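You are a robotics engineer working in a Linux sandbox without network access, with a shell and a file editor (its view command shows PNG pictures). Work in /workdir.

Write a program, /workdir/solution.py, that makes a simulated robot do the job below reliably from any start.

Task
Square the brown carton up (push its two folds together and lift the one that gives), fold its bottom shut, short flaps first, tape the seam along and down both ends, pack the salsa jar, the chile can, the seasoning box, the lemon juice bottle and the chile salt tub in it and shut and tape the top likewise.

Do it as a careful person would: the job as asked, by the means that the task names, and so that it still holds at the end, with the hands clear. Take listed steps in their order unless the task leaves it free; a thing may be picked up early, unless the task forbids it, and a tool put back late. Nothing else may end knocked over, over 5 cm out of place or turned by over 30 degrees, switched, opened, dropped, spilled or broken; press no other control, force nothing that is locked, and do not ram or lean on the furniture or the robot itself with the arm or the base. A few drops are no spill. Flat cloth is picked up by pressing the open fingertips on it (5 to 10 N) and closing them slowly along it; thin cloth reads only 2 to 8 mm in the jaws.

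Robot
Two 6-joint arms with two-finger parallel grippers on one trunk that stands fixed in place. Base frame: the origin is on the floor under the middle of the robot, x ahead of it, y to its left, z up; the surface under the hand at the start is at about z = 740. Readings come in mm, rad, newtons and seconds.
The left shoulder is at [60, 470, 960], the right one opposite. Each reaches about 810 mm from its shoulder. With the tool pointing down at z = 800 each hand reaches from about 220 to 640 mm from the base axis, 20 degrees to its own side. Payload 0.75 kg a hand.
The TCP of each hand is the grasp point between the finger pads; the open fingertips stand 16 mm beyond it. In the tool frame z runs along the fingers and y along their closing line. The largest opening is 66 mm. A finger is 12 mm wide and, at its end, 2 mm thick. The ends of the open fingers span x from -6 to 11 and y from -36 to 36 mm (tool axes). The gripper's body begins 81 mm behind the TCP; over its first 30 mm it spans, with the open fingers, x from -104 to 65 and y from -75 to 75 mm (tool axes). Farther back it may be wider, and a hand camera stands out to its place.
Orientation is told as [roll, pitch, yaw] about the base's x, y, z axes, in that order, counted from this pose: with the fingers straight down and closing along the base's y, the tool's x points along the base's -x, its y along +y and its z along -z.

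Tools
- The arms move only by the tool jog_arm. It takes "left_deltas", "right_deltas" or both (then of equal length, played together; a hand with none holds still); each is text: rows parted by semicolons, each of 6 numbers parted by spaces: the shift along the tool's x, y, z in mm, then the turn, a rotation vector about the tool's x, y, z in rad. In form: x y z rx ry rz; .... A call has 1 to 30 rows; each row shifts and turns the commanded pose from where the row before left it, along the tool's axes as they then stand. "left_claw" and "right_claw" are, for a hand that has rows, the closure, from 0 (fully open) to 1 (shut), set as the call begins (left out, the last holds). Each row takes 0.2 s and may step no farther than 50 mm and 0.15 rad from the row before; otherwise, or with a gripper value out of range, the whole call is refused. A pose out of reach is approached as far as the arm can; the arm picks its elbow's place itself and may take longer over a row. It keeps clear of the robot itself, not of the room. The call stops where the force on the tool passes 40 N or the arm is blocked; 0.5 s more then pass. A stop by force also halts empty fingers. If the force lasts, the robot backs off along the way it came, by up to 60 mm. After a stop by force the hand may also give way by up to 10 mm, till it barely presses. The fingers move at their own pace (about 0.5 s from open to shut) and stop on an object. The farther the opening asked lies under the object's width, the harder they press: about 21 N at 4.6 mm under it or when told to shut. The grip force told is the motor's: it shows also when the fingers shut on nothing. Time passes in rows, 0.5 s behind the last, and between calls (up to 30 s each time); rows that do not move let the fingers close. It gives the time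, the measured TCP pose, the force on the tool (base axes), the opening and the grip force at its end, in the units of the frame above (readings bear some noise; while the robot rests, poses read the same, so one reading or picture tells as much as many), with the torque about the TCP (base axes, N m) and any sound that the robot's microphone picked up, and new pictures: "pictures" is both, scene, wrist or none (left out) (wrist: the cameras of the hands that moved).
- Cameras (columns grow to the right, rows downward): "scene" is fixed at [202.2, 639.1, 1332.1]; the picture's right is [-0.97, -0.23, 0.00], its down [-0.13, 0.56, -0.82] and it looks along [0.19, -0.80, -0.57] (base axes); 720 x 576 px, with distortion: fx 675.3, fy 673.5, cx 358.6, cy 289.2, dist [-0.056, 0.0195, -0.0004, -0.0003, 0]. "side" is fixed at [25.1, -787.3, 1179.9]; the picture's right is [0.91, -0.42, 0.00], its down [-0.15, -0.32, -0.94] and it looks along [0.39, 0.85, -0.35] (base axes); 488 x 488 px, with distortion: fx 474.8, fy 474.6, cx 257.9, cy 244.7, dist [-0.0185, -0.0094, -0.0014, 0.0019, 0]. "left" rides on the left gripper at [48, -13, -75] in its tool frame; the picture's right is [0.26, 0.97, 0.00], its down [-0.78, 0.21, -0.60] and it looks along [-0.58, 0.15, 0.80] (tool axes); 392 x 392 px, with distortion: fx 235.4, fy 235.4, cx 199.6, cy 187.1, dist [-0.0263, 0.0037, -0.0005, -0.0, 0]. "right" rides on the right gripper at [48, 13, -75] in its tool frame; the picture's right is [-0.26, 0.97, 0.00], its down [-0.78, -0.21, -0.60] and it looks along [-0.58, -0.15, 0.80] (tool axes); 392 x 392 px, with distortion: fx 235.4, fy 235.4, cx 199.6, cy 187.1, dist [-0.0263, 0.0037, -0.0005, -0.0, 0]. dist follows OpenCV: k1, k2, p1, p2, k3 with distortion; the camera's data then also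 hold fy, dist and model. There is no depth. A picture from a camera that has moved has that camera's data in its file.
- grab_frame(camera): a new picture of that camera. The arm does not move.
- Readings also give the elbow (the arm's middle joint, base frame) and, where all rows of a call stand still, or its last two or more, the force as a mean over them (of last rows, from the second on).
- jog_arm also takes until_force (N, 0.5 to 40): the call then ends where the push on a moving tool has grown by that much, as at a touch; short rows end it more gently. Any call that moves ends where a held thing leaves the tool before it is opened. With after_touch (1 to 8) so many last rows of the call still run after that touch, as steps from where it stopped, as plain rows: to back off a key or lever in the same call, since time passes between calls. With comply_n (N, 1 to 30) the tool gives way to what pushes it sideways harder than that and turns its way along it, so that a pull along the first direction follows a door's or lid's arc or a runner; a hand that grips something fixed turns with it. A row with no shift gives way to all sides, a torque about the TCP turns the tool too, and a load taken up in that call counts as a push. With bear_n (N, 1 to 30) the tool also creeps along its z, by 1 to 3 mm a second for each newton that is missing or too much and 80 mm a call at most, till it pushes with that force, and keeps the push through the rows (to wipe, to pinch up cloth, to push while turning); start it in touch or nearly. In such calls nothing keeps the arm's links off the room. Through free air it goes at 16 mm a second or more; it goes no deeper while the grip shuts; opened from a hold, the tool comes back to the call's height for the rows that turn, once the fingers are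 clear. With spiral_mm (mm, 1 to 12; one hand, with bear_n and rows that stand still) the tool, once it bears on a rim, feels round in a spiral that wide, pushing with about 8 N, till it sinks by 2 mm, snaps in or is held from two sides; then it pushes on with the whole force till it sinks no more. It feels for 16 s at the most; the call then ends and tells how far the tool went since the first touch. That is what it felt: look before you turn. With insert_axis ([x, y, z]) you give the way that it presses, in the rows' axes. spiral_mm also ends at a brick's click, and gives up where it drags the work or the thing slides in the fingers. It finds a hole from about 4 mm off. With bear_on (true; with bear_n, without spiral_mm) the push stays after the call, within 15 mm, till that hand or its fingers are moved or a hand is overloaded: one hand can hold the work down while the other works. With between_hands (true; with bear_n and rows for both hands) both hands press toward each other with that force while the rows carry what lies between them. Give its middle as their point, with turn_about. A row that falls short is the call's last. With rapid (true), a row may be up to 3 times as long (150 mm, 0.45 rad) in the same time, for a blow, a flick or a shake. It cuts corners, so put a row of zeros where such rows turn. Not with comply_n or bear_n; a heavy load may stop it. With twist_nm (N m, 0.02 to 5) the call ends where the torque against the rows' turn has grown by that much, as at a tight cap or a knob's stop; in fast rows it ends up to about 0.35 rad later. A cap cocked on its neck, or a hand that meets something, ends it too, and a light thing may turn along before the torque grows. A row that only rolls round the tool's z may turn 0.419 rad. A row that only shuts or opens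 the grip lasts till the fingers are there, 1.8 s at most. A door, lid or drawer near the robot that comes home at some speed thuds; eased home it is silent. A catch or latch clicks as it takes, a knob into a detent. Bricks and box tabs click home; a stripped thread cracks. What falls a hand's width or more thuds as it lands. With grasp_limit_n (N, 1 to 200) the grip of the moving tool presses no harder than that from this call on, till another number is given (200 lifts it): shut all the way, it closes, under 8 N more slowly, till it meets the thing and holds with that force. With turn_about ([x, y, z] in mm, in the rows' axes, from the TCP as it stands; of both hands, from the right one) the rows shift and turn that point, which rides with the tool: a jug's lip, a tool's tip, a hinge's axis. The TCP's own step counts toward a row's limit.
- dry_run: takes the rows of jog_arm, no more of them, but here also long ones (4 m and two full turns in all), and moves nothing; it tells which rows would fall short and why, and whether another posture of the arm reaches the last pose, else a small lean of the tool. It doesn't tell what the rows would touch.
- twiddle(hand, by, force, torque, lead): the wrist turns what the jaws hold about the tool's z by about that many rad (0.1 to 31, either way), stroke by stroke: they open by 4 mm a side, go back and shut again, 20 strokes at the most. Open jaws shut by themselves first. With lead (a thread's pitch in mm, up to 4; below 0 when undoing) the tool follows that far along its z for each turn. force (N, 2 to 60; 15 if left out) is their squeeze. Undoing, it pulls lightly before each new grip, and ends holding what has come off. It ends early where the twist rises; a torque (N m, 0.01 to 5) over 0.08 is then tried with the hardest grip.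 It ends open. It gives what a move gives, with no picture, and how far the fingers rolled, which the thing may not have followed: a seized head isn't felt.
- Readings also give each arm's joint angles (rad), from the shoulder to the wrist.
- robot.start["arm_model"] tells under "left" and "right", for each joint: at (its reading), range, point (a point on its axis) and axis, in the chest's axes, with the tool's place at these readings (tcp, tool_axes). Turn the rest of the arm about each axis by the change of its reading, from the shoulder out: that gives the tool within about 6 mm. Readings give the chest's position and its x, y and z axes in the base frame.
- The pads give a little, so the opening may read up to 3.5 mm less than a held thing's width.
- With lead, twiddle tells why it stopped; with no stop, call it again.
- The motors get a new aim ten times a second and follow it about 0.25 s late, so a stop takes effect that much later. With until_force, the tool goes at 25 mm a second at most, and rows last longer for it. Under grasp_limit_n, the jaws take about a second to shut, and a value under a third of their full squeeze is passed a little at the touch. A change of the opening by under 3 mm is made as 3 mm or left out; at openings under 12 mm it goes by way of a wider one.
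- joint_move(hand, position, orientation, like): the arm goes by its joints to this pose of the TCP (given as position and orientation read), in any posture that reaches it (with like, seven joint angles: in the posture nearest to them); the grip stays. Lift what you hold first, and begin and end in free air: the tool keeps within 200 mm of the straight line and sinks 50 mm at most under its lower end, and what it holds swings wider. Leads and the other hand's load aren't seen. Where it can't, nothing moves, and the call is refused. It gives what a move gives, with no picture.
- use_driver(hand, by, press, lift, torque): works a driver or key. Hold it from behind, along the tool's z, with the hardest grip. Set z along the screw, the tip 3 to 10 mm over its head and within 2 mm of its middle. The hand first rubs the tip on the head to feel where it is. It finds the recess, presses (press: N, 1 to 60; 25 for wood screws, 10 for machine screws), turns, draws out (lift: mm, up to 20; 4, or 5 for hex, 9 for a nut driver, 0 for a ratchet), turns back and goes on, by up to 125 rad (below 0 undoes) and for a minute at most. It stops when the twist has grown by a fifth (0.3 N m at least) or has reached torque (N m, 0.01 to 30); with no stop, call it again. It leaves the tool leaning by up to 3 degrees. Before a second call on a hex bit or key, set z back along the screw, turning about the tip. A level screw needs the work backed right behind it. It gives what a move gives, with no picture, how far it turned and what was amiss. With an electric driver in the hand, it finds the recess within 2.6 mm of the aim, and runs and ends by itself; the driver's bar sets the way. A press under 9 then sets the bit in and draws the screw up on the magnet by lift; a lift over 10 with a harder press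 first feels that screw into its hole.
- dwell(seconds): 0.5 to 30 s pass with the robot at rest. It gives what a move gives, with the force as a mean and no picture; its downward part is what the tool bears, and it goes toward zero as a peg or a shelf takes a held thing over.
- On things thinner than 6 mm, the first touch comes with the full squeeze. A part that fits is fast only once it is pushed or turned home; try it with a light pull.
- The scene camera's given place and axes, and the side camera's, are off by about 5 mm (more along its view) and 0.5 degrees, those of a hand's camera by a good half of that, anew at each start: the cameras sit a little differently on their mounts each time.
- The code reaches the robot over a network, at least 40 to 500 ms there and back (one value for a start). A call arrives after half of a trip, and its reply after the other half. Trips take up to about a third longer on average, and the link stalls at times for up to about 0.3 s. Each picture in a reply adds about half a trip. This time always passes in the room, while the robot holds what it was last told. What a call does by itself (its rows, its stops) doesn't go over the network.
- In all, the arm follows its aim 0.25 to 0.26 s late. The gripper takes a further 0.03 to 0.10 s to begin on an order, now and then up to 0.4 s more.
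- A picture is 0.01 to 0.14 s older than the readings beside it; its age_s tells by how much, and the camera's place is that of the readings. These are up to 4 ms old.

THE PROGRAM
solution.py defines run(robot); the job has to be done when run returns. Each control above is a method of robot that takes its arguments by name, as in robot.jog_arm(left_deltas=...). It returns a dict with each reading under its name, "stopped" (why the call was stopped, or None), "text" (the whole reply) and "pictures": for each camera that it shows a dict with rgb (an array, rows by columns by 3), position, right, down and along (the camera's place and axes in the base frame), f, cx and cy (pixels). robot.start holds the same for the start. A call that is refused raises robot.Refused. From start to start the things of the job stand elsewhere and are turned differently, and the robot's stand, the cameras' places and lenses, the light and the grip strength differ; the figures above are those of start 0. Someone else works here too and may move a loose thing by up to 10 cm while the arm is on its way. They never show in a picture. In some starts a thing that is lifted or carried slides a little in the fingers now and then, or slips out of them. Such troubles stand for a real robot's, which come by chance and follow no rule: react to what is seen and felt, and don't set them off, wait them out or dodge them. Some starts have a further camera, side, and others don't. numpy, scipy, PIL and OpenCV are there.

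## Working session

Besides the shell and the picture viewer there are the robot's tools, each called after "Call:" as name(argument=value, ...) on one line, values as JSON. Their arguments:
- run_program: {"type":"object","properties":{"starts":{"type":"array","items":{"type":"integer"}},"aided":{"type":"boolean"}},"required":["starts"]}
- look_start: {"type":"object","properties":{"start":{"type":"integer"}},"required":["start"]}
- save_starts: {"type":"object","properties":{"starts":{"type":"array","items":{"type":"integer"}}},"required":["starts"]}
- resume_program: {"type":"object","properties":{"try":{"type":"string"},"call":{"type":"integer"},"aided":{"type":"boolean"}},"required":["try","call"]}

Start 0 reads:
time_s: 0.0
left_position: [329.8, 125.2, 1035.0]
left_orientation: [0.012, 0.012, -0.004]
left_wrist_force: [0.3, 0.0, -0.1]
left_ft_torque: [-0.06, -0.01, -0.01]
left_finger_gap: 66.0
left_gripper_force: 0.0
left_joint angles: [0.906, 0.283, 0.0, 1.276, 0.002, 1.599, 0.902]
left_elbow: [147.0, 359.0, 1231.1]
right_position: [359.1, -212.4, 997.9]
right_orientation: [-0.011, 0.011, 0.004]
right_wrist_force: [-1.1, -0.5, 0.2]
right_ft_torque: [0.01, -0.01, -0.02]
right_finger_gap: 66.0
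right_gripper_force: 0.1
right_joint angles: [0.712, 0.145, 0.0, 1.597, -0.002, 1.415, 0.707]
right_elbow: [137.1, -403.0, 1248.2]
chest position: [0.1, 0.0, 959.9]
chest axes: [[1.0, 0.0, 0.0], [0.0, 1.0, 0.0], [0.0, 0.0, 1.0]]
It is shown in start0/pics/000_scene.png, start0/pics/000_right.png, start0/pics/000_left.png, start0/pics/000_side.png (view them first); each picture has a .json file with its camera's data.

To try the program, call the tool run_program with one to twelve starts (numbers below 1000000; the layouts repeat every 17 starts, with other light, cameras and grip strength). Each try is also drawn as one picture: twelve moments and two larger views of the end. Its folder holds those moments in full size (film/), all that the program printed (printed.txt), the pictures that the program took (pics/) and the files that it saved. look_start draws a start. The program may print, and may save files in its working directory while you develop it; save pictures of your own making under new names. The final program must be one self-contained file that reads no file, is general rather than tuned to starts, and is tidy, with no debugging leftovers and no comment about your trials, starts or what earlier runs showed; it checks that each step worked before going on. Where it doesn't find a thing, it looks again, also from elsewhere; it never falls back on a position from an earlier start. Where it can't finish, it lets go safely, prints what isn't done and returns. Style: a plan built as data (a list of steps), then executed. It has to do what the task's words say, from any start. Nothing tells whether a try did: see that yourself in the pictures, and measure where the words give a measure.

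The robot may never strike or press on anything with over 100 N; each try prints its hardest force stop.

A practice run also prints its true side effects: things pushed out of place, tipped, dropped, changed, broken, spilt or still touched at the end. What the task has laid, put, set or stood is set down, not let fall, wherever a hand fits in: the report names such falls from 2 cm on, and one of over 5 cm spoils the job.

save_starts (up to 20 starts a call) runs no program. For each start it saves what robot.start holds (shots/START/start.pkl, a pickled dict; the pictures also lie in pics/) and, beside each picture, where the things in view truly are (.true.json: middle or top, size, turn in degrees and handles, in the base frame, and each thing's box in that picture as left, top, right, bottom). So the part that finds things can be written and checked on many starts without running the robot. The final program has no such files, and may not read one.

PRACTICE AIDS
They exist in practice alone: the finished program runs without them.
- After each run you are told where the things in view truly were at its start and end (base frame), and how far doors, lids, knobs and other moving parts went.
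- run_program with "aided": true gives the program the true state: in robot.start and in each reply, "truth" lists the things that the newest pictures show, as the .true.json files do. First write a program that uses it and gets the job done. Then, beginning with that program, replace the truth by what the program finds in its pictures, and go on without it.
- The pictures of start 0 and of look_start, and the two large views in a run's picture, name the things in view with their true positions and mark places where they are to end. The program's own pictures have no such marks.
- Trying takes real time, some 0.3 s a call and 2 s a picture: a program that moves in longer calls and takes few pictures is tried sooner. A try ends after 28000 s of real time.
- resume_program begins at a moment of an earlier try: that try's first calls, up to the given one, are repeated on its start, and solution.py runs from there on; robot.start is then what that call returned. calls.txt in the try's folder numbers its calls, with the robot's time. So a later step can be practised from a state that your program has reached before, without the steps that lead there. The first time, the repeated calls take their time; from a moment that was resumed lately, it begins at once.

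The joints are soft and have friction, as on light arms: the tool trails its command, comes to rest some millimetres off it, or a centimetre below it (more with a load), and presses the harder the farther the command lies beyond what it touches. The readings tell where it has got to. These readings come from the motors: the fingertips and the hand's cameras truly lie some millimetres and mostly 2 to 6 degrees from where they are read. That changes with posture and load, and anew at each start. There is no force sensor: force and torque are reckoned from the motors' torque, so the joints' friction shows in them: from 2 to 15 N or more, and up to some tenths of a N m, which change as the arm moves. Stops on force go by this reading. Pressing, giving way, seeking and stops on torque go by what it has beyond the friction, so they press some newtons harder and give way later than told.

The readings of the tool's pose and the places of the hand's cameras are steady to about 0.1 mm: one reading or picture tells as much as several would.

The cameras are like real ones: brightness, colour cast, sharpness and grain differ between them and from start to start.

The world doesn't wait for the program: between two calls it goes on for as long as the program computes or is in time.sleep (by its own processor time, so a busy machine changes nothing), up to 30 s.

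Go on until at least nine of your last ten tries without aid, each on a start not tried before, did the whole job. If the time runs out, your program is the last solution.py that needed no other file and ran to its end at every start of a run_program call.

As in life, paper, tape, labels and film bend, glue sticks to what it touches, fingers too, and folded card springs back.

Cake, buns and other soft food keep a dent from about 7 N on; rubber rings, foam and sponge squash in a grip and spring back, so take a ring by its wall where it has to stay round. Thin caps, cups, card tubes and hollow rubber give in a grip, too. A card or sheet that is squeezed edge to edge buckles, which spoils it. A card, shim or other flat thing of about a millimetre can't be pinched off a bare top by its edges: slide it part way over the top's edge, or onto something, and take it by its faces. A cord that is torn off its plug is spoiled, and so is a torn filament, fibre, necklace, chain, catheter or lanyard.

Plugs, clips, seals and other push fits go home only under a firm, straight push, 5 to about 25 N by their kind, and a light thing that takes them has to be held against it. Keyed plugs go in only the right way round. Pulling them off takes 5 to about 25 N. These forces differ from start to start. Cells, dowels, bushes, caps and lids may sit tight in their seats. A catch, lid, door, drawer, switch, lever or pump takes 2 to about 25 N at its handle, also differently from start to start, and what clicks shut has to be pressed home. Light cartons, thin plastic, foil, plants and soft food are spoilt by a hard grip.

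```bash
cd /workdir; ls -laR . | head -50; for f in start0/pics/*.json; do echo $f; cat $f; echo; done; nproc; free -g; python3 -c "import cv2, numpy, scipy; print(cv2.__version__, numpy.__version__, scipy.__version__)"
```

```text
.:
total 16
drwxr-xr-x  4 agent agent 4096 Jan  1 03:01 .
drwxr-xr-x 22 root  root  4096 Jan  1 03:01 ..
drwxr-xr-x  2 agent agent 4096 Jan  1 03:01 pics
drwxr-xr-x  3 agent agent 4096 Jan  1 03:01 start0

./pics:
total 8
drwxr-xr-x 2 agent agent 4096 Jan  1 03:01 .
drwxr-xr-x 4 agent agent 4096 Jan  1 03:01 ..

./start0:
total 12
drwxr-xr-x 3 agent agent 4096 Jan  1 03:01 .
drwxr-xr-x 4 agent agent 4096 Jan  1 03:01 ..
drwxr-xr-x 2 agent agent 4096 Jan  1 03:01 pics

./start0/pics:
total 1424
drwxr-xr-x 2 agent agent   4096 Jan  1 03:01 .
drwxr-xr-x 3 agent agent   4096 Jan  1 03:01 ..
-rw-r--r-- 1 agent agent    271 Jan  1  1970 000_left.json
-rw-r--r-- 1 agent agent 253739 Jan  1  1970 000_left.png
-rw-r--r-- 1 agent agent    276 Jan  1  1970 000_right.json
-rw-r--r-- 1 agent agent 182185 Jan  1  1970 000_right.png
-rw-r--r-- 1 agent agent    276 Jan  1  1970 000_scene.json
-rw-r--r-- 1 agent agent 648191 Jan  1  1970 000_scene.png
-rw-r--r-- 1 agent agent    276 Jan  1  1970 000_side.json
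-rw-r--r-- 1 agent agent 340158 Jan  1  1970 000_side.png
start0/pics/000_left.json
{"position": [282.7, 112.3, 1110.3], "right": [-0.2529, 0.9674, 0.0154], "down": [0.7834, 0.1954, 0.59], "along": [0.5678, 0.1613, -0.8072], "f": 235.4, "cx": 199.6, "cy": 187.1, "fy": 235.4, "dist": [-0.0263, 0.0037, -0.0005, -0.0, 0], "model": "radial", "age_s": 0.048}
start0/pics/000_right.json
{"position": [311.9, -199.6, 1073.4], "right": [0.2527, 0.9675, -0.0115], "down": [0.7824, -0.1973, 0.5908], "along": [0.5694, -0.1583, -0.8067], "f": 235.4, "cx": 199.6, "cy": 187.1, "fy": 235.4, "dist": [-0.0263, 0.0037, -0.0005, -0.0, 0], "model": "radial", "age_s": 0.037}
start0/pics/000_scene.json
{"position": [202.2, 639.1, 1332.1], "right": [-0.9743, -0.2253, 0.0], "down": [-0.1284, 0.5552, -0.8217], "along": [0.1851, -0.8006, -0.5699], "f": 675.3, "cx": 358.6, "cy": 289.2, "fy": 673.5, "dist": [-0.056, 0.0195, -0.0004, -0.0003, 0], "model": "radial", "age_s": 0.058}
start0/pics/000_side.json
{"position": [25.1, -787.3, 1179.9], "right": [0.9073, -0.4205, 0.0], "down": [-0.1461, -0.3151, -0.9377], "along": [0.3943, 0.8508, -0.3473], "f": 474.8, "cx": 257.9, "cy": 244.7, "fy": 474.6, "dist": [-0.0185, -0.0094, -0.0014, 0.0019, 0], "model": "radial", "age_s": 0.057}
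2
               total        used        free      shared  buff/cache   available
Mem:               3           0           3           0           0           3
Swap:              0           0           0
4.12.0 2.3.5 1.16.1
```

View /workdir/start0/pics/000_scene.png

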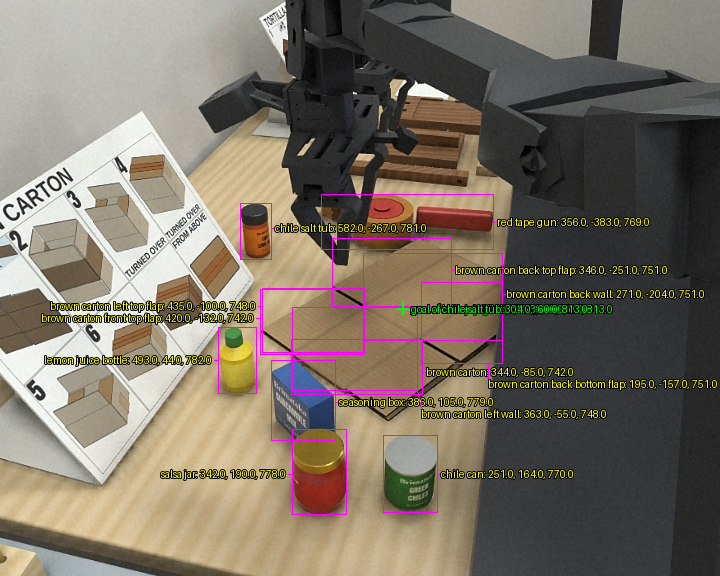

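View /workdir/start0/pics/000_side.png

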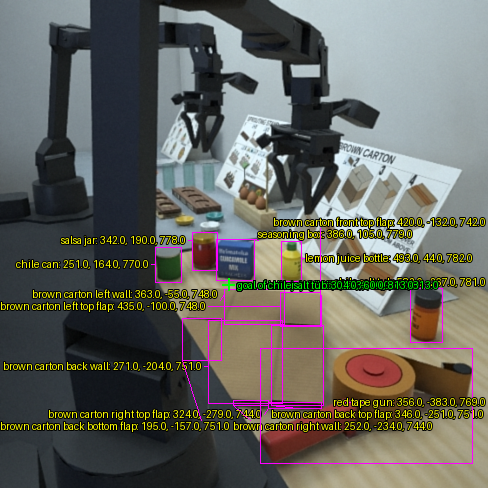

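View /workdir/start0/pics/000_left.png

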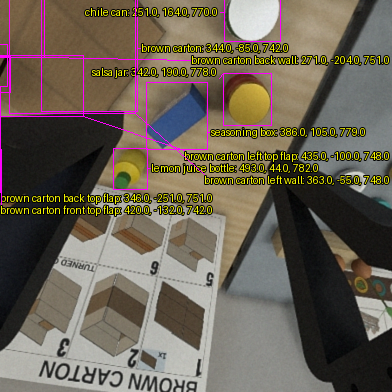

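View /workdir/start0/pics/000_right.png

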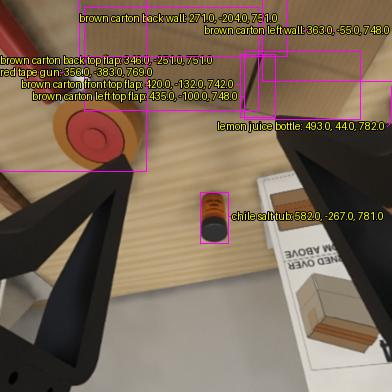

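Call:
save_starts(starts=[0,1,2,3,4,5,6,7,8,9,10,11,12,13,14,15,16])

```text
shots/0: start.pkl, pics/000_scene.true.json, pics/000_right.true.json, pics/000_left.true.json, pics/000_side.true.json
shots/1: start.pkl, pics/000_scene.true.json, pics/000_right.true.json, pics/000_left.true.json, pics/000_side.true.json
shots/2: start.pkl, pics/000_scene.true.json, pics/000_right.true.json, pics/000_left.true.json, pics/000_side.true.json
shots/3: start.pkl, pics/000_scene.true.json, pics/000_right.true.json, pics/000_left.true.json, pics/000_side.true.json
shots/4: start.pkl, pics/000_scene.true.json, pics/000_right.true.json, pics/000_left.true.json, pics/000_side.true.json
shots/5: start.pkl, pics/000_scene.true.json, pics/000_right.true.json, pics/000_left.true.json, pics/000_side.true.json
shots/6: start.pkl, pics/000_scene.true.json, pics/000_right.true.json, pics/000_left.true.json, pics/000_side.true.json
shots/7: start.pkl, pics/000_scene.true.json, pics/000_right.true.json, pics/000_left.true.json, pics/000_side.true.json
shots/8: start.pkl, pics/000_scene.true.json, pics/000_right.true.json, pics/000_left.true.json, pics/000_side.true.json
shots/9: start.pkl, pics/000_scene.true.json, pics/000_right.true.json, pics/000_left.true.json, pics/000_side.true.json
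shots/10: start.pkl, pics/000_scene.true.json, pics/000_right.true.json, pics/000_left.true.json, pics/000_side.true.json
shots/11: start.pkl, pics/000_scene.true.json, pics/000_right.true.json, pics/000_left.true.json, pics/000_side.true.json
shots/12: start.pkl, pics/000_scene.true.json, pics/000_right.true.json, pics/000_left.true.json, pics/000_side.true.json
shots/13: start.pkl, pics/000_scene.true.json, pics/000_right.true.json, pics/000_left.true.json, pics/000_side.true.json
shots/14: start.pkl, pics/000_scene.true.json, pics/000_right.true.json, pics/000_left.true.json, pics/000_side.true.json
shots/15: start.pkl, pics/000_scene.true.json, pics/000_right.true.json, pics/000_left.true.json, pics/000_side.true.json
shots/16: start.pkl, pics/000_scene.true.json, pics/000_right.true.json, pics/000_left.true.json, pics/000_side.true.json
```

```bash
cd /workdir; ls -R shots/0; cat shots/0/pics/000_scene.true.json; echo; python3 -c "
import pickle, numpy as np
s=pickle.load(open('shots/0/start.pkl','rb'))
def show(d,ind=0):
    for k,v in d.items():
        if isinstance(v,dict):
            print(' '*ind,k); show(v,ind+2)
        elif isinstance(v,np.ndarray) and v.size>20: print(' '*ind,k,v.shape)
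        else: print(' '*ind,k,repr(v))
show(s)
"
```

```text
shots/0:
pics
start.pkl

shots/0/pics:
000_left.json
000_left.png
000_left.true.json
000_right.json
000_right.png
000_right.true.json
000_scene.json
000_scene.png
000_scene.true.json
000_side.json
000_side.png
000_side.true.json
{"time_s": 0.0, "things": [{"name": "brown carton", "centre": [344.0, -85.0, 742.0], "size": [210.0, 106.0, 4.0], "yaw": -122.0, "tilt": 0, "foot_top_z": [740.0, 743.0], "box": [291, 339, 422, 394]}, {"name": "salsa jar", "centre": [342.0, 190.0, 778.0], "size": [56.0, 56.0, 76.0], "yaw": 100.0, "tilt": 0, "foot_top_z": [740.0, 816.0], "box": [292, 429, 346, 514]}, {"name": "brown carton inside", "top": [304.0, -60.0, 813.0], "size": [198.0, 128.0], "yaw": -122.0}, {"name": "chile can", "centre": [251.0, 164.0, 770.0], "size": [54.0, 54.0, 60.0], "yaw": -148.0, "tilt": 0, "foot_top_z": [740.0, 800.0], "box": [383, 435, 437, 512]}, {"name": "seasoning box", "centre": [386.0, 105.0, 779.0], "size": [76.0, 34.0, 78.0], "yaw": 142.0, "tilt": 0, "foot_top_z": [740.0, 818.0], "box": [271, 360, 335, 440]}, {"name": "lemon juice bottle", "centre": [493.0, 44.0, 782.0], "size": [42.0, 42.0, 84.0], "yaw": 34.0, "tilt": 0, "foot_top_z": [740.0, 824.0], "box": [218, 327, 256, 393]}, {"name": "chile salt tub", "centre": [582.0, -267.0, 781.0], "size": [43.0, 43.0, 82.0], "yaw": -111.0, "tilt": 0, "foot_top_z": [740.0, 822.0], "box": [240, 203, 271, 259]}, {"name": "brown carton back top flap", "centre": [346.0, -251.0, 751.0], "handles": [[369.0, -265.0, 751.0]], "moves": "turns", "axis": [0.53, 0.85, 0.0], "pivot": [316.0, -232.0, 751.0], "now": 0.0, "shut_open": [90.0, 0.0], "box": [332, 238, 451, 306]}, {"name": "brown carton back wall", "centre": [271.0, -204.0, 751.0], "moves": "turns", "axis":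 [-0.85, 0.53, 0.0], "pivot": [215.0, -293.0, 749.0], "now": 178.0, "shut_open": [90.0, 0.0], "box": [363, 253, 502, 340]}, {"name": "brown carton right top flap", "centre": [324.0, -279.0, 744.0], "handles": [[347.0, -293.0, 744.0]], "moves": "turns", "axis": [-0.53, -0.85, 0.03], "pivot": [294.0, -260.0, 744.0], "now": -0.0, "shut_open": [90.0, 0.0]}, {"name": "brown carton front top flap", "centre": [420.0, -132.0, 742.0], "handles": [[443.0, -146.0, 742.0]], "moves": "turns", "axis": [-0.53, -0.85, 0.0], "pivot": [389.0, -113.0, 742.0], "now": 0.0, "shut_open": [90.0, 0.0], "box": [260, 289, 363, 354]}, {"name": "brown carton right wall", "centre": [252.0, -234.0, 744.0], "moves": "turns", "axis": [-0.85, 0.53, 0.0], "pivot": [289.0, -174.0, 743.0], "now": 2.0, "shut_open": [90.0, 0.0]}, {"name": "red tape gun", "centre": [356.0, -383.0, 769.0], "size": [307.0, 125.0, 58.0], "yaw": 5.0, "tilt": 0, "foot_top_z": [740.0, 798.0], "handles": [[264.0, -408.0, 769.0]], "box": [321, 194, 493, 249]}, {"name": "brown carton left top flap", "centre": [435.0, -100.0, 748.0], "handles": [[458.0, -114.0, 748.0]], "moves": "turns", "axis": [0.53, 0.85, -0.03], "pivot": [405.0, -81.0, 748.0], "now": 0.0, "shut_open": [90.0, 0.0], "box": [262, 288, 364, 352]}, {"name": "brown carton left wall", "centre": [363.0, -55.0, 748.0], "moves": "turns", "axis": [-0.85, 0.53, 0.0], "pivot": [326.0, -115.0, 749.0], "now": 2.0, "shut_open": [90.0, 0.0], "box": [292, 307, 417, 390]}, {"name": "brown carton back bottom flap", "centre": [195.0, -157.0, 751.0], "handles": [[154.0, -172.0, 751.0]], "moves": "turns", "axis": [-0.53, -0.85, 0.0], "pivot": [225.0, -176.0, 751.0], "now": 0.0, "shut_open": [90.0, 0.0], "box": [421, 282, 502, 363]}]}
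 stopped None
 text 'time_s: 0.0\nleft_position: [329.8, 125.2, 1035.0]\nleft_orientation: [0.012, 0.012, -0.004]\nleft_wrist_force: [0.3, 0.0, -0.1]\nleft_ft_torque: [-0.06, -0.01, -0.01]\nleft_finger_gap: 66.0\nleft_gripper_force: 0.0\nleft_joint angles: [0.906, 0.283, 0.0, 1.276, 0.002, 1.599, 0.902]\nleft_elbow: [147.0, 359.0, 1231.1]\nright_position: [359.1, -212.4, 997.9]\nright_orientation: [-0.011, 0.011, 0.004]\nright_wrist_force: [-1.1, -0.5, 0.2]\nright_ft_torque: [0.01, -0.01, -0.02]\nright_finger_gap: 66.0\nright_gripper_force: 0.1\nright_joint angles: [0.712, 0.145, 0.0, 1.597, -0.002, 1.415, 0.707]\nright_elbow: [137.1, -403.0, 1248.2]\nchest position: [0.1, 0.0, 959.9]\nchest axes: [[1.0, 0.0, 0.0], [0.0, 1.0, 0.0], [0.0, 0.0, 1.0]]'
 time_s 0.0
 left_position [329.8, 125.2, 1035.0]
 left_orientation [0.012, 0.012, -0.004]
 left_wrist_force [0.3, 0.0, -0.1]
 left_ft_torque [-0.06, -0.01, -0.01]
 left_finger_gap 66.0
 left_gripper_force 0.0
 left_joint angles [0.906, 0.283, 0.0, 1.276, 0.002, 1.599, 0.902]
 left_elbow [147.0, 359.0, 1231.1]
 right_position [359.1, -212.4, 997.9]
 right_orientation [-0.011, 0.011, 0.004]
 right_wrist_force [-1.1, -0.5, 0.2]
 right_ft_torque [0.01, -0.01, -0.02]
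 right_finger_gap 66.0
 right_gripper_force 0.1
 right_joint angles [0.712, 0.145, 0.0, 1.597, -0.002, 1.415, 0.707]
 right_elbow [137.1, -403.0, 1248.2]
 chest position [0.1, 0.0, 959.9]
 chest axes [[1.0, 0.0, 0.0], [0.0, 1.0, 0.0], [0.0, 0.0, 1.0]]
 pictures
   scene
     position array([ 202.2,  639.1, 1332.1])
     right array([-0.9743, -0.2253,  0.    ])
     down array([-0.1284,  0.5552, -0.8217])
     along array([ 0.1851, -0.8006, -0.5699])
     f 675.3
     cx 358.6
     cy 289.2
     fy 673.5
     dist array([-0.056 ,  0.0195, -0.0004, -0.0003,  0.    ])
     model 'radial'
     age_s 0.058
     rgb (576, 720, 3)
   right
     position array([ 311.9, -199.6, 1073.4])
     right array([ 0.2527,  0.9675, -0.0115])
     down array([ 0.7824, -0.1973,  0.5908])
     along array([ 0.5694, -0.1583, -0.8067])
     f 235.4
     cx 199.6
     cy 187.1
     fy 235.4
     dist array([-0.0263,  0.0037, -0.0005, -0.    ,  0.    ])
     model 'radial'
     age_s 0.037
     rgb (392, 392, 3)
   left
     position array([ 282.7,  112.3, 1110.3])
     right array([-0.2529,  0.9674,  0.0154])
     down array([0.7834, 0.1954, 0.59  ])
     along array([ 0.5678,  0.1613, -0.8072])
     f 235.4
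     cx 199.6
     cy 187.1
     fy 235.4
     dist array([-0.0263,  0.0037, -0.0005, -0.    ,  0.    ])
     model 'radial'
     age_s 0.048
     rgb (392, 392, 3)
   side
     position array([  25.1, -787.3, 1179.9])
     right array([ 0.9073, -0.4205,  0.    ])
     down array([-0.1461, -0.3151, -0.9377])
     along array([ 0.3943,  0.8508, -0.3473])
     f 474.8
     cx 257.9
     cy 244.7
     fy 474.6
     dist array([-0.0185, -0.0094, -0.0014,  0.0019,  0.    ])
     model 'radial'
     age_s 0.057
     rgb (488, 488, 3)
 arm_model
   left
     at [0.90565, 0.28344, 0.0, 1.27601, 0.00192, 1.59925, 0.90181]
     range [[-3.05433, 3.05433], [-1.81514, 1.22173], [0.0, 0.0], [0.03491, 3.10669], [-3.05433, 3.05433], [-1.8326, 2.19911], [-3.05433, 3.05433]]
     point [[60.0, 470.0, -48.0], [60.0, 470.0, 0.0], [60.0, 470.0, 0.0], [147.0, 359.0, 271.4], [270.5, 201.6, 273.7], [332.2, 123.0, 274.8], [330.9, 124.2, 170.1]]
     axis [[0.0, 0.0, -1.0], [0.7869, 0.6171, 0.0], [0.0, 0.0, 0.0], [0.7869, 0.6171, 0.0], [-0.6171, 0.7868, -0.0114], [0.7869, 0.6171, -0.002], [0.0121, -0.0123, 0.9999]]
     slides [False, False, False, False, False, False, False]
     tcp [329.8, 125.4, 75.1]
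     tool_axes [[-0.9999, 0.0031, 0.0114], [0.0032, 0.9999, 0.0122], [-0.0113, 0.0123, -0.9999]]
   right
     at [0.71157, 0.14399, 0.0, 1.59628, -0.00105, 1.41599, 0.70721]
     range [[-3.05433, 3.05433], [-1.81514, 1.22173], [0.0, 0.0], [0.03491, 3.10669], [-3.05433, 3.05433], [-1.8326, 2.19911], [-3.05433, 3.05433]]
     point [[60.0, -470.0, -48.1], [60.0, -470.0, 0.0], [60.0, -470.0, 0.0], [137.3, -403.4, 288.3], [286.6, -274.7, 254.6], [361.2, -210.3, 237.7], [360.1, -211.4, 133.0]]
     axis [[0.0, 0.0, 1.0], [-0.653, 0.7574, 0.0], [0.0, 0.0, 0.0], [-0.653, 0.7574, 0.0], [0.7465, 0.6436, -0.1687], [-0.6531, 0.7573, -0.001], [-0.0105, -0.0103, -0.9999]]
     slides [False, False, False, False, False, False, False]
     tcp [359.2, -212.4, 38.0]
     tool_axes [[-0.9999, -0.0037, 0.0098], [-0.0038, 0.9999, -0.0103], [-0.0097, -0.0103, -0.9999]]
```

```bash
cd /workdir; python3 -c "
import json,glob
for s in range(17):
    things={}
    for c in ['scene','side','left','right']:
        try: d=json.load(open(f'shots/{s}/pics/000_{c}.true.json'))
        except: continue
        for t in d['things']: things[t['name']]=t
    print('== start',s)
    for n in sorted(things):
        t=things[n]
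        if 'moves' in t and s>0: continue
        print('  ',n,{k:v for k,v in t.items() if k not in('name','box')})
"
```

```text
== start 0
   brown carton {'centre': [344.0, -85.0, 742.0], 'size': [210.0, 106.0, 4.0], 'yaw': -122.0, 'tilt': 0, 'foot_top_z': [740.0, 743.0]}
   brown carton back bottom flap {'centre': [195.0, -157.0, 751.0], 'handles': [[154.0, -172.0, 751.0]], 'moves': 'turns', 'axis': [-0.53, -0.85, 0.0], 'pivot': [225.0, -176.0, 751.0], 'now': 0.0, 'shut_open': [90.0, 0.0]}
   brown carton back top flap {'centre': [346.0, -251.0, 751.0], 'handles': [[369.0, -265.0, 751.0]], 'moves': 'turns', 'axis': [0.53, 0.85, 0.0], 'pivot': [316.0, -232.0, 751.0], 'now': 0.0, 'shut_open': [90.0, 0.0]}
   brown carton back wall {'centre': [271.0, -204.0, 751.0], 'moves': 'turns', 'axis': [-0.85, 0.53, 0.0], 'pivot': [215.0, -293.0, 749.0], 'now': 178.0, 'shut_open': [90.0, 0.0]}
   brown carton front top flap {'centre': [420.0, -132.0, 742.0], 'handles': [[443.0, -146.0, 742.0]], 'moves': 'turns', 'axis': [-0.53, -0.85, 0.0], 'pivot': [389.0, -113.0, 742.0], 'now': 0.0, 'shut_open': [90.0, 0.0]}
   brown carton inside {'top': [304.0, -60.0, 813.0], 'size': [198.0, 128.0], 'yaw': -122.0}
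   brown carton left top flap {'centre': [435.0, -100.0, 748.0], 'handles': [[458.0, -114.0, 748.0]], 'moves': 'turns', 'axis': [0.53, 0.85, -0.03], 'pivot': [405.0, -81.0, 748.0], 'now': 0.0, 'shut_open': [90.0, 0.0]}
   brown carton left wall {'centre': [363.0, -55.0, 748.0], 'moves': 'turns', 'axis': [-0.85, 0.53, 0.0], 'pivot': [326.0, -115.0, 749.0], 'now': 2.0, 'shut_open': [90.0, 0.0]}
   brown carton right top flap {'centre': [324.0, -279.0, 744.0], 'handles': [[347.0, -293.0, 744.0]], 'moves': 'turns', 'axis': [-0.53, -0.85, 0.03], 'pivot': [294.0, -260.0, 744.0], 'now': -0.0, 'shut_open': [90.0, 0.0]}
   brown carton right wall {'centre': [252.0, -234.0, 744.0], 'moves': 'turns', 'axis': [-0.85, 0.53, 0.0], 'pivot': [289.0, -174.0, 743.0], 'now': 2.0, 'shut_open': [90.0, 0.0]}
   chile can {'centre': [251.0, 164.0, 770.0], 'size': [54.0, 54.0, 60.0], 'yaw': -148.0, 'tilt': 0, 'foot_top_z': [740.0, 800.0]}
   chile salt tub {'centre': [582.0, -267.0, 781.0], 'size': [43.0, 43.0, 82.0], 'yaw': -111.0, 'tilt': 0, 'foot_top_z': [740.0, 822.0]}
   lemon juice bottle {'centre': [493.0, 44.0, 782.0], 'size': [42.0, 42.0, 84.0], 'yaw': 34.0, 'tilt': 0, 'foot_top_z': [740.0, 824.0]}
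   red tape gun {'centre': [356.0, -383.0, 769.0], 'size': [307.0, 125.0, 58.0], 'yaw': 5.0, 'tilt': 0, 'foot_top_z': [740.0, 798.0], 'handles': [[264.0, -408.0, 769.0]]}
   salsa jar {'centre': [342.0, 190.0, 778.0], 'size': [56.0, 56.0, 76.0], 'yaw': 100.0, 'tilt': 0, 'foot_top_z': [740.0, 816.0]}
   seasoning box {'centre': [386.0, 105.0, 779.0], 'size': [76.0, 34.0, 78.0], 'yaw': 142.0, 'tilt': 0, 'foot_top_z': [740.0, 818.0]}
== start 1
   brown carton {'centre': [409.0, -49.0, 742.0], 'size': [210.0, 106.0, 4.0], 'yaw': -110.0, 'tilt': 0, 'foot_top_z': [740.0, 743.0]}
   brown carton inside {'top': [365.0, -33.0, 813.0], 'size': [198.0, 128.0], 'yaw': -110.0}
   chile can {'centre': [450.0, 123.0, 770.0], 'size': [54.0, 54.0, 60.0], 'yaw': -90.0, 'tilt': 0, 'foot_top_z': [740.0, 800.0]}
   chile salt tub {'centre': [597.0, -172.0, 781.0], 'size': [43.0, 43.0, 82.0], 'yaw': 27.0, 'tilt': 0, 'foot_top_z': [740.0, 822.0]}
   lemon juice bottle {'centre': [585.0, 187.0, 782.0], 'size': [42.0, 42.0, 84.0], 'yaw': 59.0, 'tilt': 0, 'foot_top_z': [740.0, 824.0]}
   salsa jar {'centre': [309.0, 146.0, 778.0], 'size': [56.0, 56.0, 76.0], 'yaw': -176.0, 'tilt': 0, 'foot_top_z': [740.0, 816.0]}
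   seasoning box {'centre': [581.0, -74.0, 779.0], 'size': [76.0, 34.0, 78.0], 'yaw': 74.0, 'tilt': 0, 'foot_top_z': [740.0, 818.0]}
== start 2
   brown carton {'centre': [353.0, 27.0, 742.0], 'size': [210.0, 106.0, 4.0], 'yaw': -124.0, 'tilt': 0, 'foot_top_z': [740.0, 743.0]}
   brown carton inside {'top': [314.0, 53.0, 813.0], 'size': [198.0, 128.0], 'yaw': -124.0}
   chile can {'centre': [496.0, 304.0, 770.0], 'size': [54.0, 54.0, 60.0], 'yaw': 64.0, 'tilt': 0, 'foot_top_z': [740.0, 800.0]}
   chile salt tub {'centre': [498.0, -131.0, 781.0], 'size': [43.0, 43.0, 82.0], 'yaw': -167.0, 'tilt': 0, 'foot_top_z': [740.0, 822.0]}
   lemon juice bottle {'centre': [545.0, -6.0, 782.0], 'size': [42.0, 42.0, 84.0], 'yaw': -122.0, 'tilt': 0, 'foot_top_z': [740.0, 824.0]}
   salsa jar {'centre': [289.0, 231.0, 778.0], 'size': [56.0, 56.0, 76.0], 'yaw': -88.0, 'tilt': 0, 'foot_top_z': [740.0, 816.0]}
   seasoning box {'centre': [411.0, 231.0, 779.0], 'size': [76.0, 34.0, 78.0], 'yaw': 68.0, 'tilt': 0, 'foot_top_z': [740.0, 818.0]}
== start 3
   brown carton {'centre': [404.0, 55.0, 742.0], 'size': [210.0, 106.0, 4.0], 'yaw': -89.0, 'tilt': 0, 'foot_top_z': [740.0, 743.0]}
   brown carton inside {'top': [357.0, 54.0, 813.0], 'size': [198.0, 128.0], 'yaw': -89.0}
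   chile can {'centre': [629.0, 299.0, 770.0], 'size': [54.0, 54.0, 60.0], 'yaw': -127.0, 'tilt': 0, 'foot_top_z': [740.0, 800.0]}
   chile salt tub {'centre': [601.0, -116.0, 781.0], 'size': [43.0, 43.0, 82.0], 'yaw': -91.0, 'tilt': 0, 'foot_top_z': [740.0, 822.0]}
   lemon juice bottle {'centre': [598.0, 68.0, 782.0], 'size': [42.0, 42.0, 84.0], 'yaw': 70.0, 'tilt': 0, 'foot_top_z': [740.0, 824.0]}
   red tape gun {'centre': [406.0, -283.0, 769.0], 'size': [307.0, 125.0, 58.0], 'yaw': 5.0, 'tilt': 0, 'foot_top_z': [740.0, 798.0], 'handles': [[314.0, -308.0, 769.0]]}
   salsa jar {'centre': [427.0, 267.0, 778.0], 'size': [56.0, 56.0, 76.0], 'yaw': -60.0, 'tilt': 0, 'foot_top_z': [740.0, 816.0]}
   seasoning box {'centre': [587.0, 184.0, 779.0], 'size': [76.0, 34.0, 78.0], 'yaw': -15.0, 'tilt': 0, 'foot_top_z': [740.0, 818.0]}
== start 4
   brown carton {'centre': [324.0, -75.0, 742.0], 'size': [210.0, 106.0, 4.0], 'yaw': -84.0, 'tilt': 0, 'foot_top_z': [740.0, 743.0]}
   brown carton inside {'top': [277.0, -81.0, 813.0], 'size': [198.0, 128.0], 'yaw': -84.0}
   chile can {'centre': [288.0, 139.0, 770.0], 'size': [54.0, 54.0, 60.0], 'yaw': 96.0, 'tilt': 0, 'foot_top_z': [740.0, 800.0]}
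   chile salt tub {'centre': [516.0, -221.0, 781.0], 'size': [43.0, 43.0, 82.0], 'yaw': 165.0, 'tilt': 0, 'foot_top_z': [740.0, 822.0]}
   lemon juice bottle {'centre': [496.0, -118.0, 782.0], 'size': [42.0, 42.0, 84.0], 'yaw': -69.0, 'tilt': 0, 'foot_top_z': [740.0, 824.0]}
   salsa jar {'centre': [461.0, 183.0, 778.0], 'size': [56.0, 56.0, 76.0], 'yaw': 30.0, 'tilt': 0, 'foot_top_z': [740.0, 816.0]}
   seasoning box {'centre': [501.0, 21.0, 779.0], 'size': [76.0, 34.0, 78.0], 'yaw': -35.0, 'tilt': 0, 'foot_top_z': [740.0, 818.0]}
== start 5
   brown carton {'centre': [305.0, -73.0, 742.0], 'size': [210.0, 106.0, 4.0], 'yaw': -90.0, 'tilt': 0, 'foot_top_z': [740.0, 743.0]}
   brown carton inside {'top': [258.0, -73.0, 813.0], 'size': [198.0, 128.0], 'yaw': -90.0}
   chile can {'centre': [457.0, 158.0, 770.0], 'size': [54.0, 54.0, 60.0], 'yaw': -110.0, 'tilt': 0, 'foot_top_z': [740.0, 800.0]}
   chile salt tub {'centre': [487.0, -211.0, 781.0], 'size': [43.0, 43.0, 82.0], 'yaw': -97.0, 'tilt': 0, 'foot_top_z': [740.0, 822.0]}
   lemon juice bottle {'centre': [493.0, -131.0, 782.0], 'size': [42.0, 42.0, 84.0], 'yaw': -16.0, 'tilt': 0, 'foot_top_z': [740.0, 824.0]}
   red tape gun {'centre': [356.0, -383.0, 769.0], 'size': [307.0, 125.0, 58.0], 'yaw': 5.0, 'tilt': 0, 'foot_top_z': [740.0, 798.0], 'handles': [[264.0, -408.0, 769.0]]}
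   salsa jar {'centre': [340.0, 204.0, 778.0], 'size': [56.0, 56.0, 76.0], 'yaw': 38.0, 'tilt': 0, 'foot_top_z': [740.0, 816.0]}
   seasoning box {'centre': [502.0, -45.0, 779.0], 'size': [76.0, 34.0, 78.0], 'yaw': 95.0, 'tilt': 0, 'foot_top_z': [740.0, 818.0]}
== start 6
   brown carton {'centre': [315.0, 25.0, 742.0], 'size': [210.0, 106.0, 4.0], 'yaw': -90.0, 'tilt': 0, 'foot_top_z': [740.0, 743.0]}
   brown carton inside {'top': [268.0, 25.0, 813.0], 'size': [198.0, 128.0], 'yaw': -90.0}
   chile can {'centre': [320.0, 184.0, 770.0], 'size': [54.0, 54.0, 60.0], 'yaw': -88.0, 'tilt': 0, 'foot_top_z': [740.0, 800.0]}
   chile salt tub {'centre': [530.0, -193.0, 781.0], 'size': [43.0, 43.0, 82.0], 'yaw': 100.0, 'tilt': 0, 'foot_top_z': [740.0, 822.0]}
   lemon juice bottle {'centre': [441.0, 161.0, 782.0], 'size': [42.0, 42.0, 84.0], 'yaw': 164.0, 'tilt': 0, 'foot_top_z': [740.0, 824.0]}
   salsa jar {'centre': [312.0, 266.0, 778.0], 'size': [56.0, 56.0, 76.0], 'yaw': 62.0, 'tilt': 0, 'foot_top_z': [740.0, 816.0]}
   seasoning box {'centre': [506.0, 81.0, 779.0], 'size': [76.0, 34.0, 78.0], 'yaw': -143.0, 'tilt': 0, 'foot_top_z': [740.0, 818.0]}
== start 7
   brown carton {'centre': [315.0, 75.0, 742.0], 'size': [210.0, 106.0, 4.0], 'yaw': -90.0, 'tilt': 0, 'foot_top_z': [740.0, 743.0]}
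   brown carton inside {'top': [268.0, 75.0, 813.0], 'size': [198.0, 128.0], 'yaw': -90.0}
   chile can {'centre': [499.0, 32.0, 770.0], 'size': [54.0, 54.0, 60.0], 'yaw': 83.0, 'tilt': 0, 'foot_top_z': [740.0, 800.0]}
   chile salt tub {'centre': [490.0, -160.0, 781.0], 'size': [43.0, 43.0, 82.0], 'yaw': -90.0, 'tilt': 0, 'foot_top_z': [740.0, 822.0]}
   lemon juice bottle {'centre': [474.0, -83.0, 782.0], 'size': [42.0, 42.0, 84.0], 'yaw': -48.0, 'tilt': 0, 'foot_top_z': [740.0, 824.0]}
   red tape gun {'centre': [356.0, -283.0, 769.0], 'size': [307.0, 125.0, 58.0], 'yaw': 5.0, 'tilt': 0, 'foot_top_z': [740.0, 798.0], 'handles': [[264.0, -308.0, 769.0]]}
   salsa jar {'centre': [417.0, 287.0, 778.0], 'size': [56.0, 56.0, 76.0], 'yaw': 28.0, 'tilt': 0, 'foot_top_z': [740.0, 816.0]}
   seasoning box {'centre': [526.0, 219.0, 779.0], 'size': [76.0, 34.0, 78.0], 'yaw': 67.0, 'tilt': 0, 'foot_top_z': [740.0, 818.0]}
== start 8
   brown carton {'centre': [331.0, -124.0, 742.0], 'size': [210.0, 106.0, 4.0], 'yaw': -75.0, 'tilt': 0, 'foot_top_z': [740.0, 743.0]}
   brown carton inside {'top': [286.0, -136.0, 813.0], 'size': [198.0, 128.0], 'yaw': -75.0}
   chile can {'centre': [503.0, 139.0, 770.0], 'size': [54.0, 54.0, 60.0], 'yaw': -70.0, 'tilt': 0, 'foot_top_z': [740.0, 800.0]}
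   chile salt tub {'centre': [576.0, -130.0, 781.0], 'size': [43.0, 43.0, 82.0], 'yaw': 99.0, 'tilt': 0, 'foot_top_z': [740.0, 822.0]}
   lemon juice bottle {'centre': [550.0, -254.0, 782.0], 'size': [42.0, 42.0, 84.0], 'yaw': -1.0, 'tilt': 0, 'foot_top_z': [740.0, 824.0]}
   salsa jar {'centre': [337.0, 125.0, 778.0], 'size': [56.0, 56.0, 76.0], 'yaw': 111.0, 'tilt': 0, 'foot_top_z': [740.0, 816.0]}
   seasoning box {'centre': [467.0, 63.0, 779.0], 'size': [76.0, 34.0, 78.0], 'yaw': 13.0, 'tilt': 0, 'foot_top_z': [740.0, 818.0]}
== start 9
   brown carton {'centre': [385.0, 50.0, 742.0], 'size': [210.0, 106.0, 4.0], 'yaw': -95.0, 'tilt': 0, 'foot_top_z': [740.0, 743.0]}
   brown carton inside {'top': [338.0, 54.0, 813.0], 'size': [198.0, 128.0], 'yaw': -95.0}
   chile can {'centre': [366.0, 253.0, 770.0], 'size': [54.0, 54.0, 60.0], 'yaw': 158.0, 'tilt': 0, 'foot_top_z': [740.0, 800.0]}
   chile salt tub {'centre': [543.0, -97.0, 781.0], 'size': [43.0, 43.0, 82.0], 'yaw': 77.0, 'tilt': 0, 'foot_top_z': [740.0, 822.0]}
   lemon juice bottle {'centre': [564.0, 2.0, 782.0], 'size': [42.0, 42.0, 84.0], 'yaw': 40.0, 'tilt': 0, 'foot_top_z': [740.0, 824.0]}
   salsa jar {'centre': [518.0, 269.0, 778.0], 'size': [56.0, 56.0, 76.0], 'yaw': 72.0, 'tilt': 0, 'foot_top_z': [740.0, 816.0]}
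   seasoning box {'centre': [575.0, 174.0, 779.0], 'size': [76.0, 34.0, 78.0], 'yaw': 48.0, 'tilt': 0, 'foot_top_z': [740.0, 818.0]}
== start 10
   brown carton {'centre': [283.0, -6.0, 742.0], 'size': [210.0, 106.0, 4.0], 'yaw': -103.0, 'tilt': 0, 'foot_top_z': [740.0, 743.0]}
   brown carton inside {'top': [238.0, 5.0, 813.0], 'size': [198.0, 128.0], 'yaw': -103.0}
   chile can {'centre': [374.0, 220.0, 770.0], 'size': [54.0, 54.0, 60.0], 'yaw': -20.0, 'tilt': 0, 'foot_top_z': [740.0, 800.0]}
   chile salt tub {'centre': [539.0, 11.0, 781.0], 'size': [43.0, 43.0, 82.0], 'yaw': -51.0, 'tilt': 0, 'foot_top_z': [740.0, 822.0]}
   lemon juice bottle {'centre': [463.0, -61.0, 782.0], 'size': [42.0, 42.0, 84.0], 'yaw': -45.0, 'tilt': 0, 'foot_top_z': [740.0, 824.0]}
   red tape gun {'centre': [356.0, -333.0, 769.0], 'size': [307.0, 125.0, 58.0], 'yaw': 5.0, 'tilt': 0, 'foot_top_z': [740.0, 798.0], 'handles': [[264.0, -358.0, 769.0]]}
   salsa jar {'centre': [244.0, 268.0, 778.0], 'size': [56.0, 56.0, 76.0], 'yaw': -118.0, 'tilt': 0, 'foot_top_z': [740.0, 816.0]}
   seasoning box {'centre': [500.0, 177.0, 779.0], 'size': [76.0, 34.0, 78.0], 'yaw': 56.0, 'tilt': 0, 'foot_top_z': [740.0, 818.0]}
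== start 11
   brown carton {'centre': [299.0, 23.0, 742.0], 'size': [210.0, 106.0, 4.0], 'yaw': -104.0, 'tilt': 0, 'foot_top_z': [740.0, 743.0]}
   brown carton inside {'top': [253.0, 34.0, 813.0], 'size': [198.0, 128.0], 'yaw': -104.0}
   chile can {'centre': [291.0, 221.0, 770.0], 'size': [54.0, 54.0, 60.0], 'yaw': -60.0, 'tilt': 0, 'foot_top_z': [740.0, 800.0]}
   chile salt tub {'centre': [512.0, -211.0, 781.0], 'size': [43.0, 43.0, 82.0], 'yaw': 175.0, 'tilt': 0, 'foot_top_z': [740.0, 822.0]}
   lemon juice bottle {'centre': [457.0, -91.0, 782.0], 'size': [42.0, 42.0, 84.0], 'yaw': 27.0, 'tilt': 0, 'foot_top_z': [740.0, 824.0]}
   salsa jar {'centre': [526.0, -11.0, 778.0], 'size': [56.0, 56.0, 76.0], 'yaw': -179.0, 'tilt': 0, 'foot_top_z': [740.0, 816.0]}
   seasoning box {'centre': [494.0, 166.0, 779.0], 'size': [76.0, 34.0, 78.0], 'yaw': 58.0, 'tilt': 0, 'foot_top_z': [740.0, 818.0]}
== start 12
   brown carton {'centre': [277.0, 48.0, 742.0], 'size': [210.0, 106.0, 4.0], 'yaw': -80.0, 'tilt': 0, 'foot_top_z': [740.0, 743.0]}
   brown carton inside {'top': [230.0, 40.0, 813.0], 'size': [198.0, 128.0], 'yaw': -80.0}
   chile can {'centre': [450.0, 189.0, 770.0], 'size': [54.0, 54.0, 60.0], 'yaw': 10.0, 'tilt': 0, 'foot_top_z': [740.0, 800.0]}
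   chile salt tub {'centre': [524.0, -219.0, 781.0], 'size': [43.0, 43.0, 82.0], 'yaw': -91.0, 'tilt': 0, 'foot_top_z': [740.0, 822.0]}
   lemon juice bottle {'centre': [499.0, -65.0, 782.0], 'size': [42.0, 42.0, 84.0], 'yaw': 57.0, 'tilt': 0, 'foot_top_z': [740.0, 824.0]}
   salsa jar {'centre': [212.0, 237.0, 778.0], 'size': [56.0, 56.0, 76.0], 'yaw': -2.0, 'tilt': 0, 'foot_top_z': [740.0, 816.0]}
   seasoning box {'centre': [498.0, 93.0, 779.0], 'size': [76.0, 34.0, 78.0], 'yaw': -68.0, 'tilt': 0, 'foot_top_z': [740.0, 818.0]}
== start 13
   bamboo stake {'centre': [592.0, 520.0, 852.0], 'size': [6.0, 6.0, 200.0], 'yaw': -90.0, 'tilt': 1, 'foot_top_z': [752.0, 952.0]}
   brown carton {'centre': [293.0, 91.0, 742.0], 'size': [210.0, 106.0, 4.0], 'yaw': -96.0, 'tilt': 0, 'foot_top_z': [740.0, 743.0]}
   brown carton inside {'top': [246.0, 96.0, 813.0], 'size': [198.0, 128.0], 'yaw': -96.0}
   chile can {'centre': [414.0, 347.0, 770.0], 'size': [54.0, 54.0, 60.0], 'yaw': -179.0, 'tilt': 0, 'foot_top_z': [740.0, 800.0]}
   chile salt tub {'centre': [511.0, -116.0, 781.0], 'size': [43.0, 43.0, 82.0], 'yaw': -100.0, 'tilt': 0, 'foot_top_z': [740.0, 822.0]}
   lemon juice bottle {'centre': [494.0, 31.0, 782.0], 'size': [42.0, 42.0, 84.0], 'yaw': -63.0, 'tilt': 0, 'foot_top_z': [740.0, 824.0]}
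   post holder {'centre': [230.0, -603.0, 750.0], 'size': [190.0, 44.0, 21.0], 'yaw': -90.0, 'tilt': 0, 'foot_top_z': [740.0, 761.0]}
   press lever {'centre': [399.0, -463.0, 751.0], 'size': [30.0, 22.0, 267.0], 'yaw': -90.0, 'tilt': 90, 'foot_top_z': [740.0, 762.0]}
   pressing plate {'centre': [396.0, -607.0, 762.0], 'size': [160.0, 205.0, 45.0], 'yaw': -90.0, 'tilt': 0, 'foot_top_z': [740.0, 785.0]}
   salsa jar {'centre': [285.0, 310.0, 778.0], 'size': [56.0, 56.0, 76.0], 'yaw': 124.0, 'tilt': 0, 'foot_top_z': [740.0, 816.0]}
   seasoning box {'centre': [489.0, 265.0, 779.0], 'size': [76.0, 34.0, 78.0], 'yaw': 150.0, 'tilt': 0, 'foot_top_z': [740.0, 818.0]}
   short press post {'centre': [230.0, -675.0, 778.0], 'size': [20.0, 30.0, 66.0], 'yaw': -90.0, 'tilt': 0, 'foot_top_z': [745.0, 811.0]}
   tall press post {'centre': [230.0, -531.0, 790.0], 'size': [20.0, 30.0, 90.0], 'yaw': -90.0, 'tilt': 0, 'foot_top_z': [745.0, 835.0]}
   white pit collar {'centre': [441.0, 580.0, 749.0], 'size': [56.0, 56.0, 18.0], 'yaw': -90.0, 'tilt': 0, 'foot_top_z': [740.0, 758.0]}
== start 14
   brown carton {'centre': [353.0, -3.0, 742.0], 'size': [210.0, 106.0, 4.0], 'yaw': -94.0, 'tilt': 0, 'foot_top_z': [740.0, 743.0]}
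   brown carton inside {'top': [306.0, 1.0, 813.0], 'size': [198.0, 128.0], 'yaw': -94.0}
   chile can {'centre': [548.0, 206.0, 770.0], 'size': [54.0, 54.0, 60.0], 'yaw': -91.0, 'tilt': 0, 'foot_top_z': [740.0, 800.0]}
   chile salt tub {'centre': [576.0, -147.0, 781.0], 'size': [43.0, 43.0, 82.0], 'yaw': 159.0, 'tilt': 0, 'foot_top_z': [740.0, 822.0]}
   lemon juice bottle {'centre': [546.0, -39.0, 782.0], 'size': [42.0, 42.0, 84.0], 'yaw': 98.0, 'tilt': 0, 'foot_top_z': [740.0, 824.0]}
   salsa jar {'centre': [268.0, 252.0, 778.0], 'size': [56.0, 56.0, 76.0], 'yaw': 36.0, 'tilt': 0, 'foot_top_z': [740.0, 816.0]}
   seasoning box {'centre': [560.0, 72.0, 779.0], 'size': [76.0, 34.0, 78.0], 'yaw': 2.0, 'tilt': 0, 'foot_top_z': [740.0, 818.0]}
== start 15
   brown carton {'centre': [323.0, 37.0, 742.0], 'size': [210.0, 106.0, 4.0], 'yaw': -81.0, 'tilt': 0, 'foot_top_z': [740.0, 743.0]}
   brown carton inside {'top': [276.0, 30.0, 813.0], 'size': [198.0, 128.0], 'yaw': -81.0}
   chile can {'centre': [498.0, 251.0, 770.0], 'size': [54.0, 54.0, 60.0], 'yaw': -94.0, 'tilt': 0, 'foot_top_z': [740.0, 800.0]}
   chile salt tub {'centre': [565.0, -30.0, 781.0], 'size': [43.0, 43.0, 82.0], 'yaw': -125.0, 'tilt': 0, 'foot_top_z': [740.0, 822.0]}
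   lemon juice bottle {'centre': [528.0, -172.0, 782.0], 'size': [42.0, 42.0, 84.0], 'yaw': -79.0, 'tilt': 0, 'foot_top_z': [740.0, 824.0]}
   post holder {'centre': [280.0, -703.0, 750.0], 'size': [190.0, 44.0, 21.0], 'yaw': -90.0, 'tilt': 0, 'foot_top_z': [740.0, 761.0]}
   press lever {'centre': [449.0, -563.0, 751.0], 'size': [30.0, 22.0, 267.0], 'yaw': -90.0, 'tilt': 90, 'foot_top_z': [740.0, 762.0]}
   pressing plate {'centre': [446.0, -707.0, 762.0], 'size': [160.0, 205.0, 45.0], 'yaw': -90.0, 'tilt': 0, 'foot_top_z': [740.0, 785.0]}
   salsa jar {'centre': [410.0, 206.0, 778.0], 'size': [56.0, 56.0, 76.0], 'yaw': -170.0, 'tilt': 0, 'foot_top_z': [740.0, 816.0]}
   seasoning box {'centre': [531.0, 76.0, 779.0], 'size': [76.0, 34.0, 78.0], 'yaw': -138.0, 'tilt': 0, 'foot_top_z': [740.0, 818.0]}
   short press post {'centre': [280.0, -775.0, 778.0], 'size': [20.0, 30.0, 66.0], 'yaw': -90.0, 'tilt': 0, 'foot_top_z': [745.0, 811.0]}
   tall press post {'centre': [280.0, -631.0, 790.0], 'size': [20.0, 30.0, 90.0], 'yaw': -90.0, 'tilt': 0, 'foot_top_z': [745.0, 835.0]}
== start 16
   brown carton {'centre': [348.0, -35.0, 742.0], 'size': [210.0, 106.0, 4.0], 'yaw': -109.0, 'tilt': 0, 'foot_top_z': [740.0, 743.0]}
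   brown carton inside {'top': [303.0, -19.0, 813.0], 'size': [198.0, 128.0], 'yaw': -109.0}
   chile can {'centre': [301.0, 152.0, 770.0], 'size': [54.0, 54.0, 60.0], 'yaw': 11.0, 'tilt': 0, 'foot_top_z': [740.0, 800.0]}
   chile salt tub {'centre': [495.0, -201.0, 781.0], 'size': [43.0, 43.0, 82.0], 'yaw': 15.0, 'tilt': 0, 'foot_top_z': [740.0, 822.0]}
   lemon juice bottle {'centre': [534.0, -74.0, 782.0], 'size': [42.0, 42.0, 84.0], 'yaw': -9.0, 'tilt': 0, 'foot_top_z': [740.0, 824.0]}
   salsa jar {'centre': [342.0, 240.0, 778.0], 'size': [56.0, 56.0, 76.0], 'yaw': 89.0, 'tilt': 0, 'foot_top_z': [740.0, 816.0]}
   seasoning box {'centre': [465.0, 170.0, 779.0], 'size': [76.0, 34.0, 78.0], 'yaw': 12.0, 'tilt': 0, 'foot_top_z': [740.0, 818.0]}
```

```bash
cd /workdir; python3 -c "
from PIL import Image
import numpy as np
ims=[Image.open(f'shots/{s}/pics/000_scene.png').convert('RGB') for s in range(17)]
print([i.size for i in ims])
W,H=640,480
for k in range(3):
    M=Image.new('RGB',(W*3,H*2))
    for j,i in enumerate(ims[k*6:k*6+6]):
        M.paste(i.resize((W,H)),((j%3)*W,(j//3)*H))
    M.save(f'pics/m{k}.png')
"
```

```text
[(720, 576), (720, 576), (720, 576), (720, 576), (720, 576), (720, 576), (720, 576), (720, 576), (720, 576), (720, 576), (720, 576), (720, 576), (720, 576), (720, 576), (720, 576), (720, 576), (720, 576)]
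```

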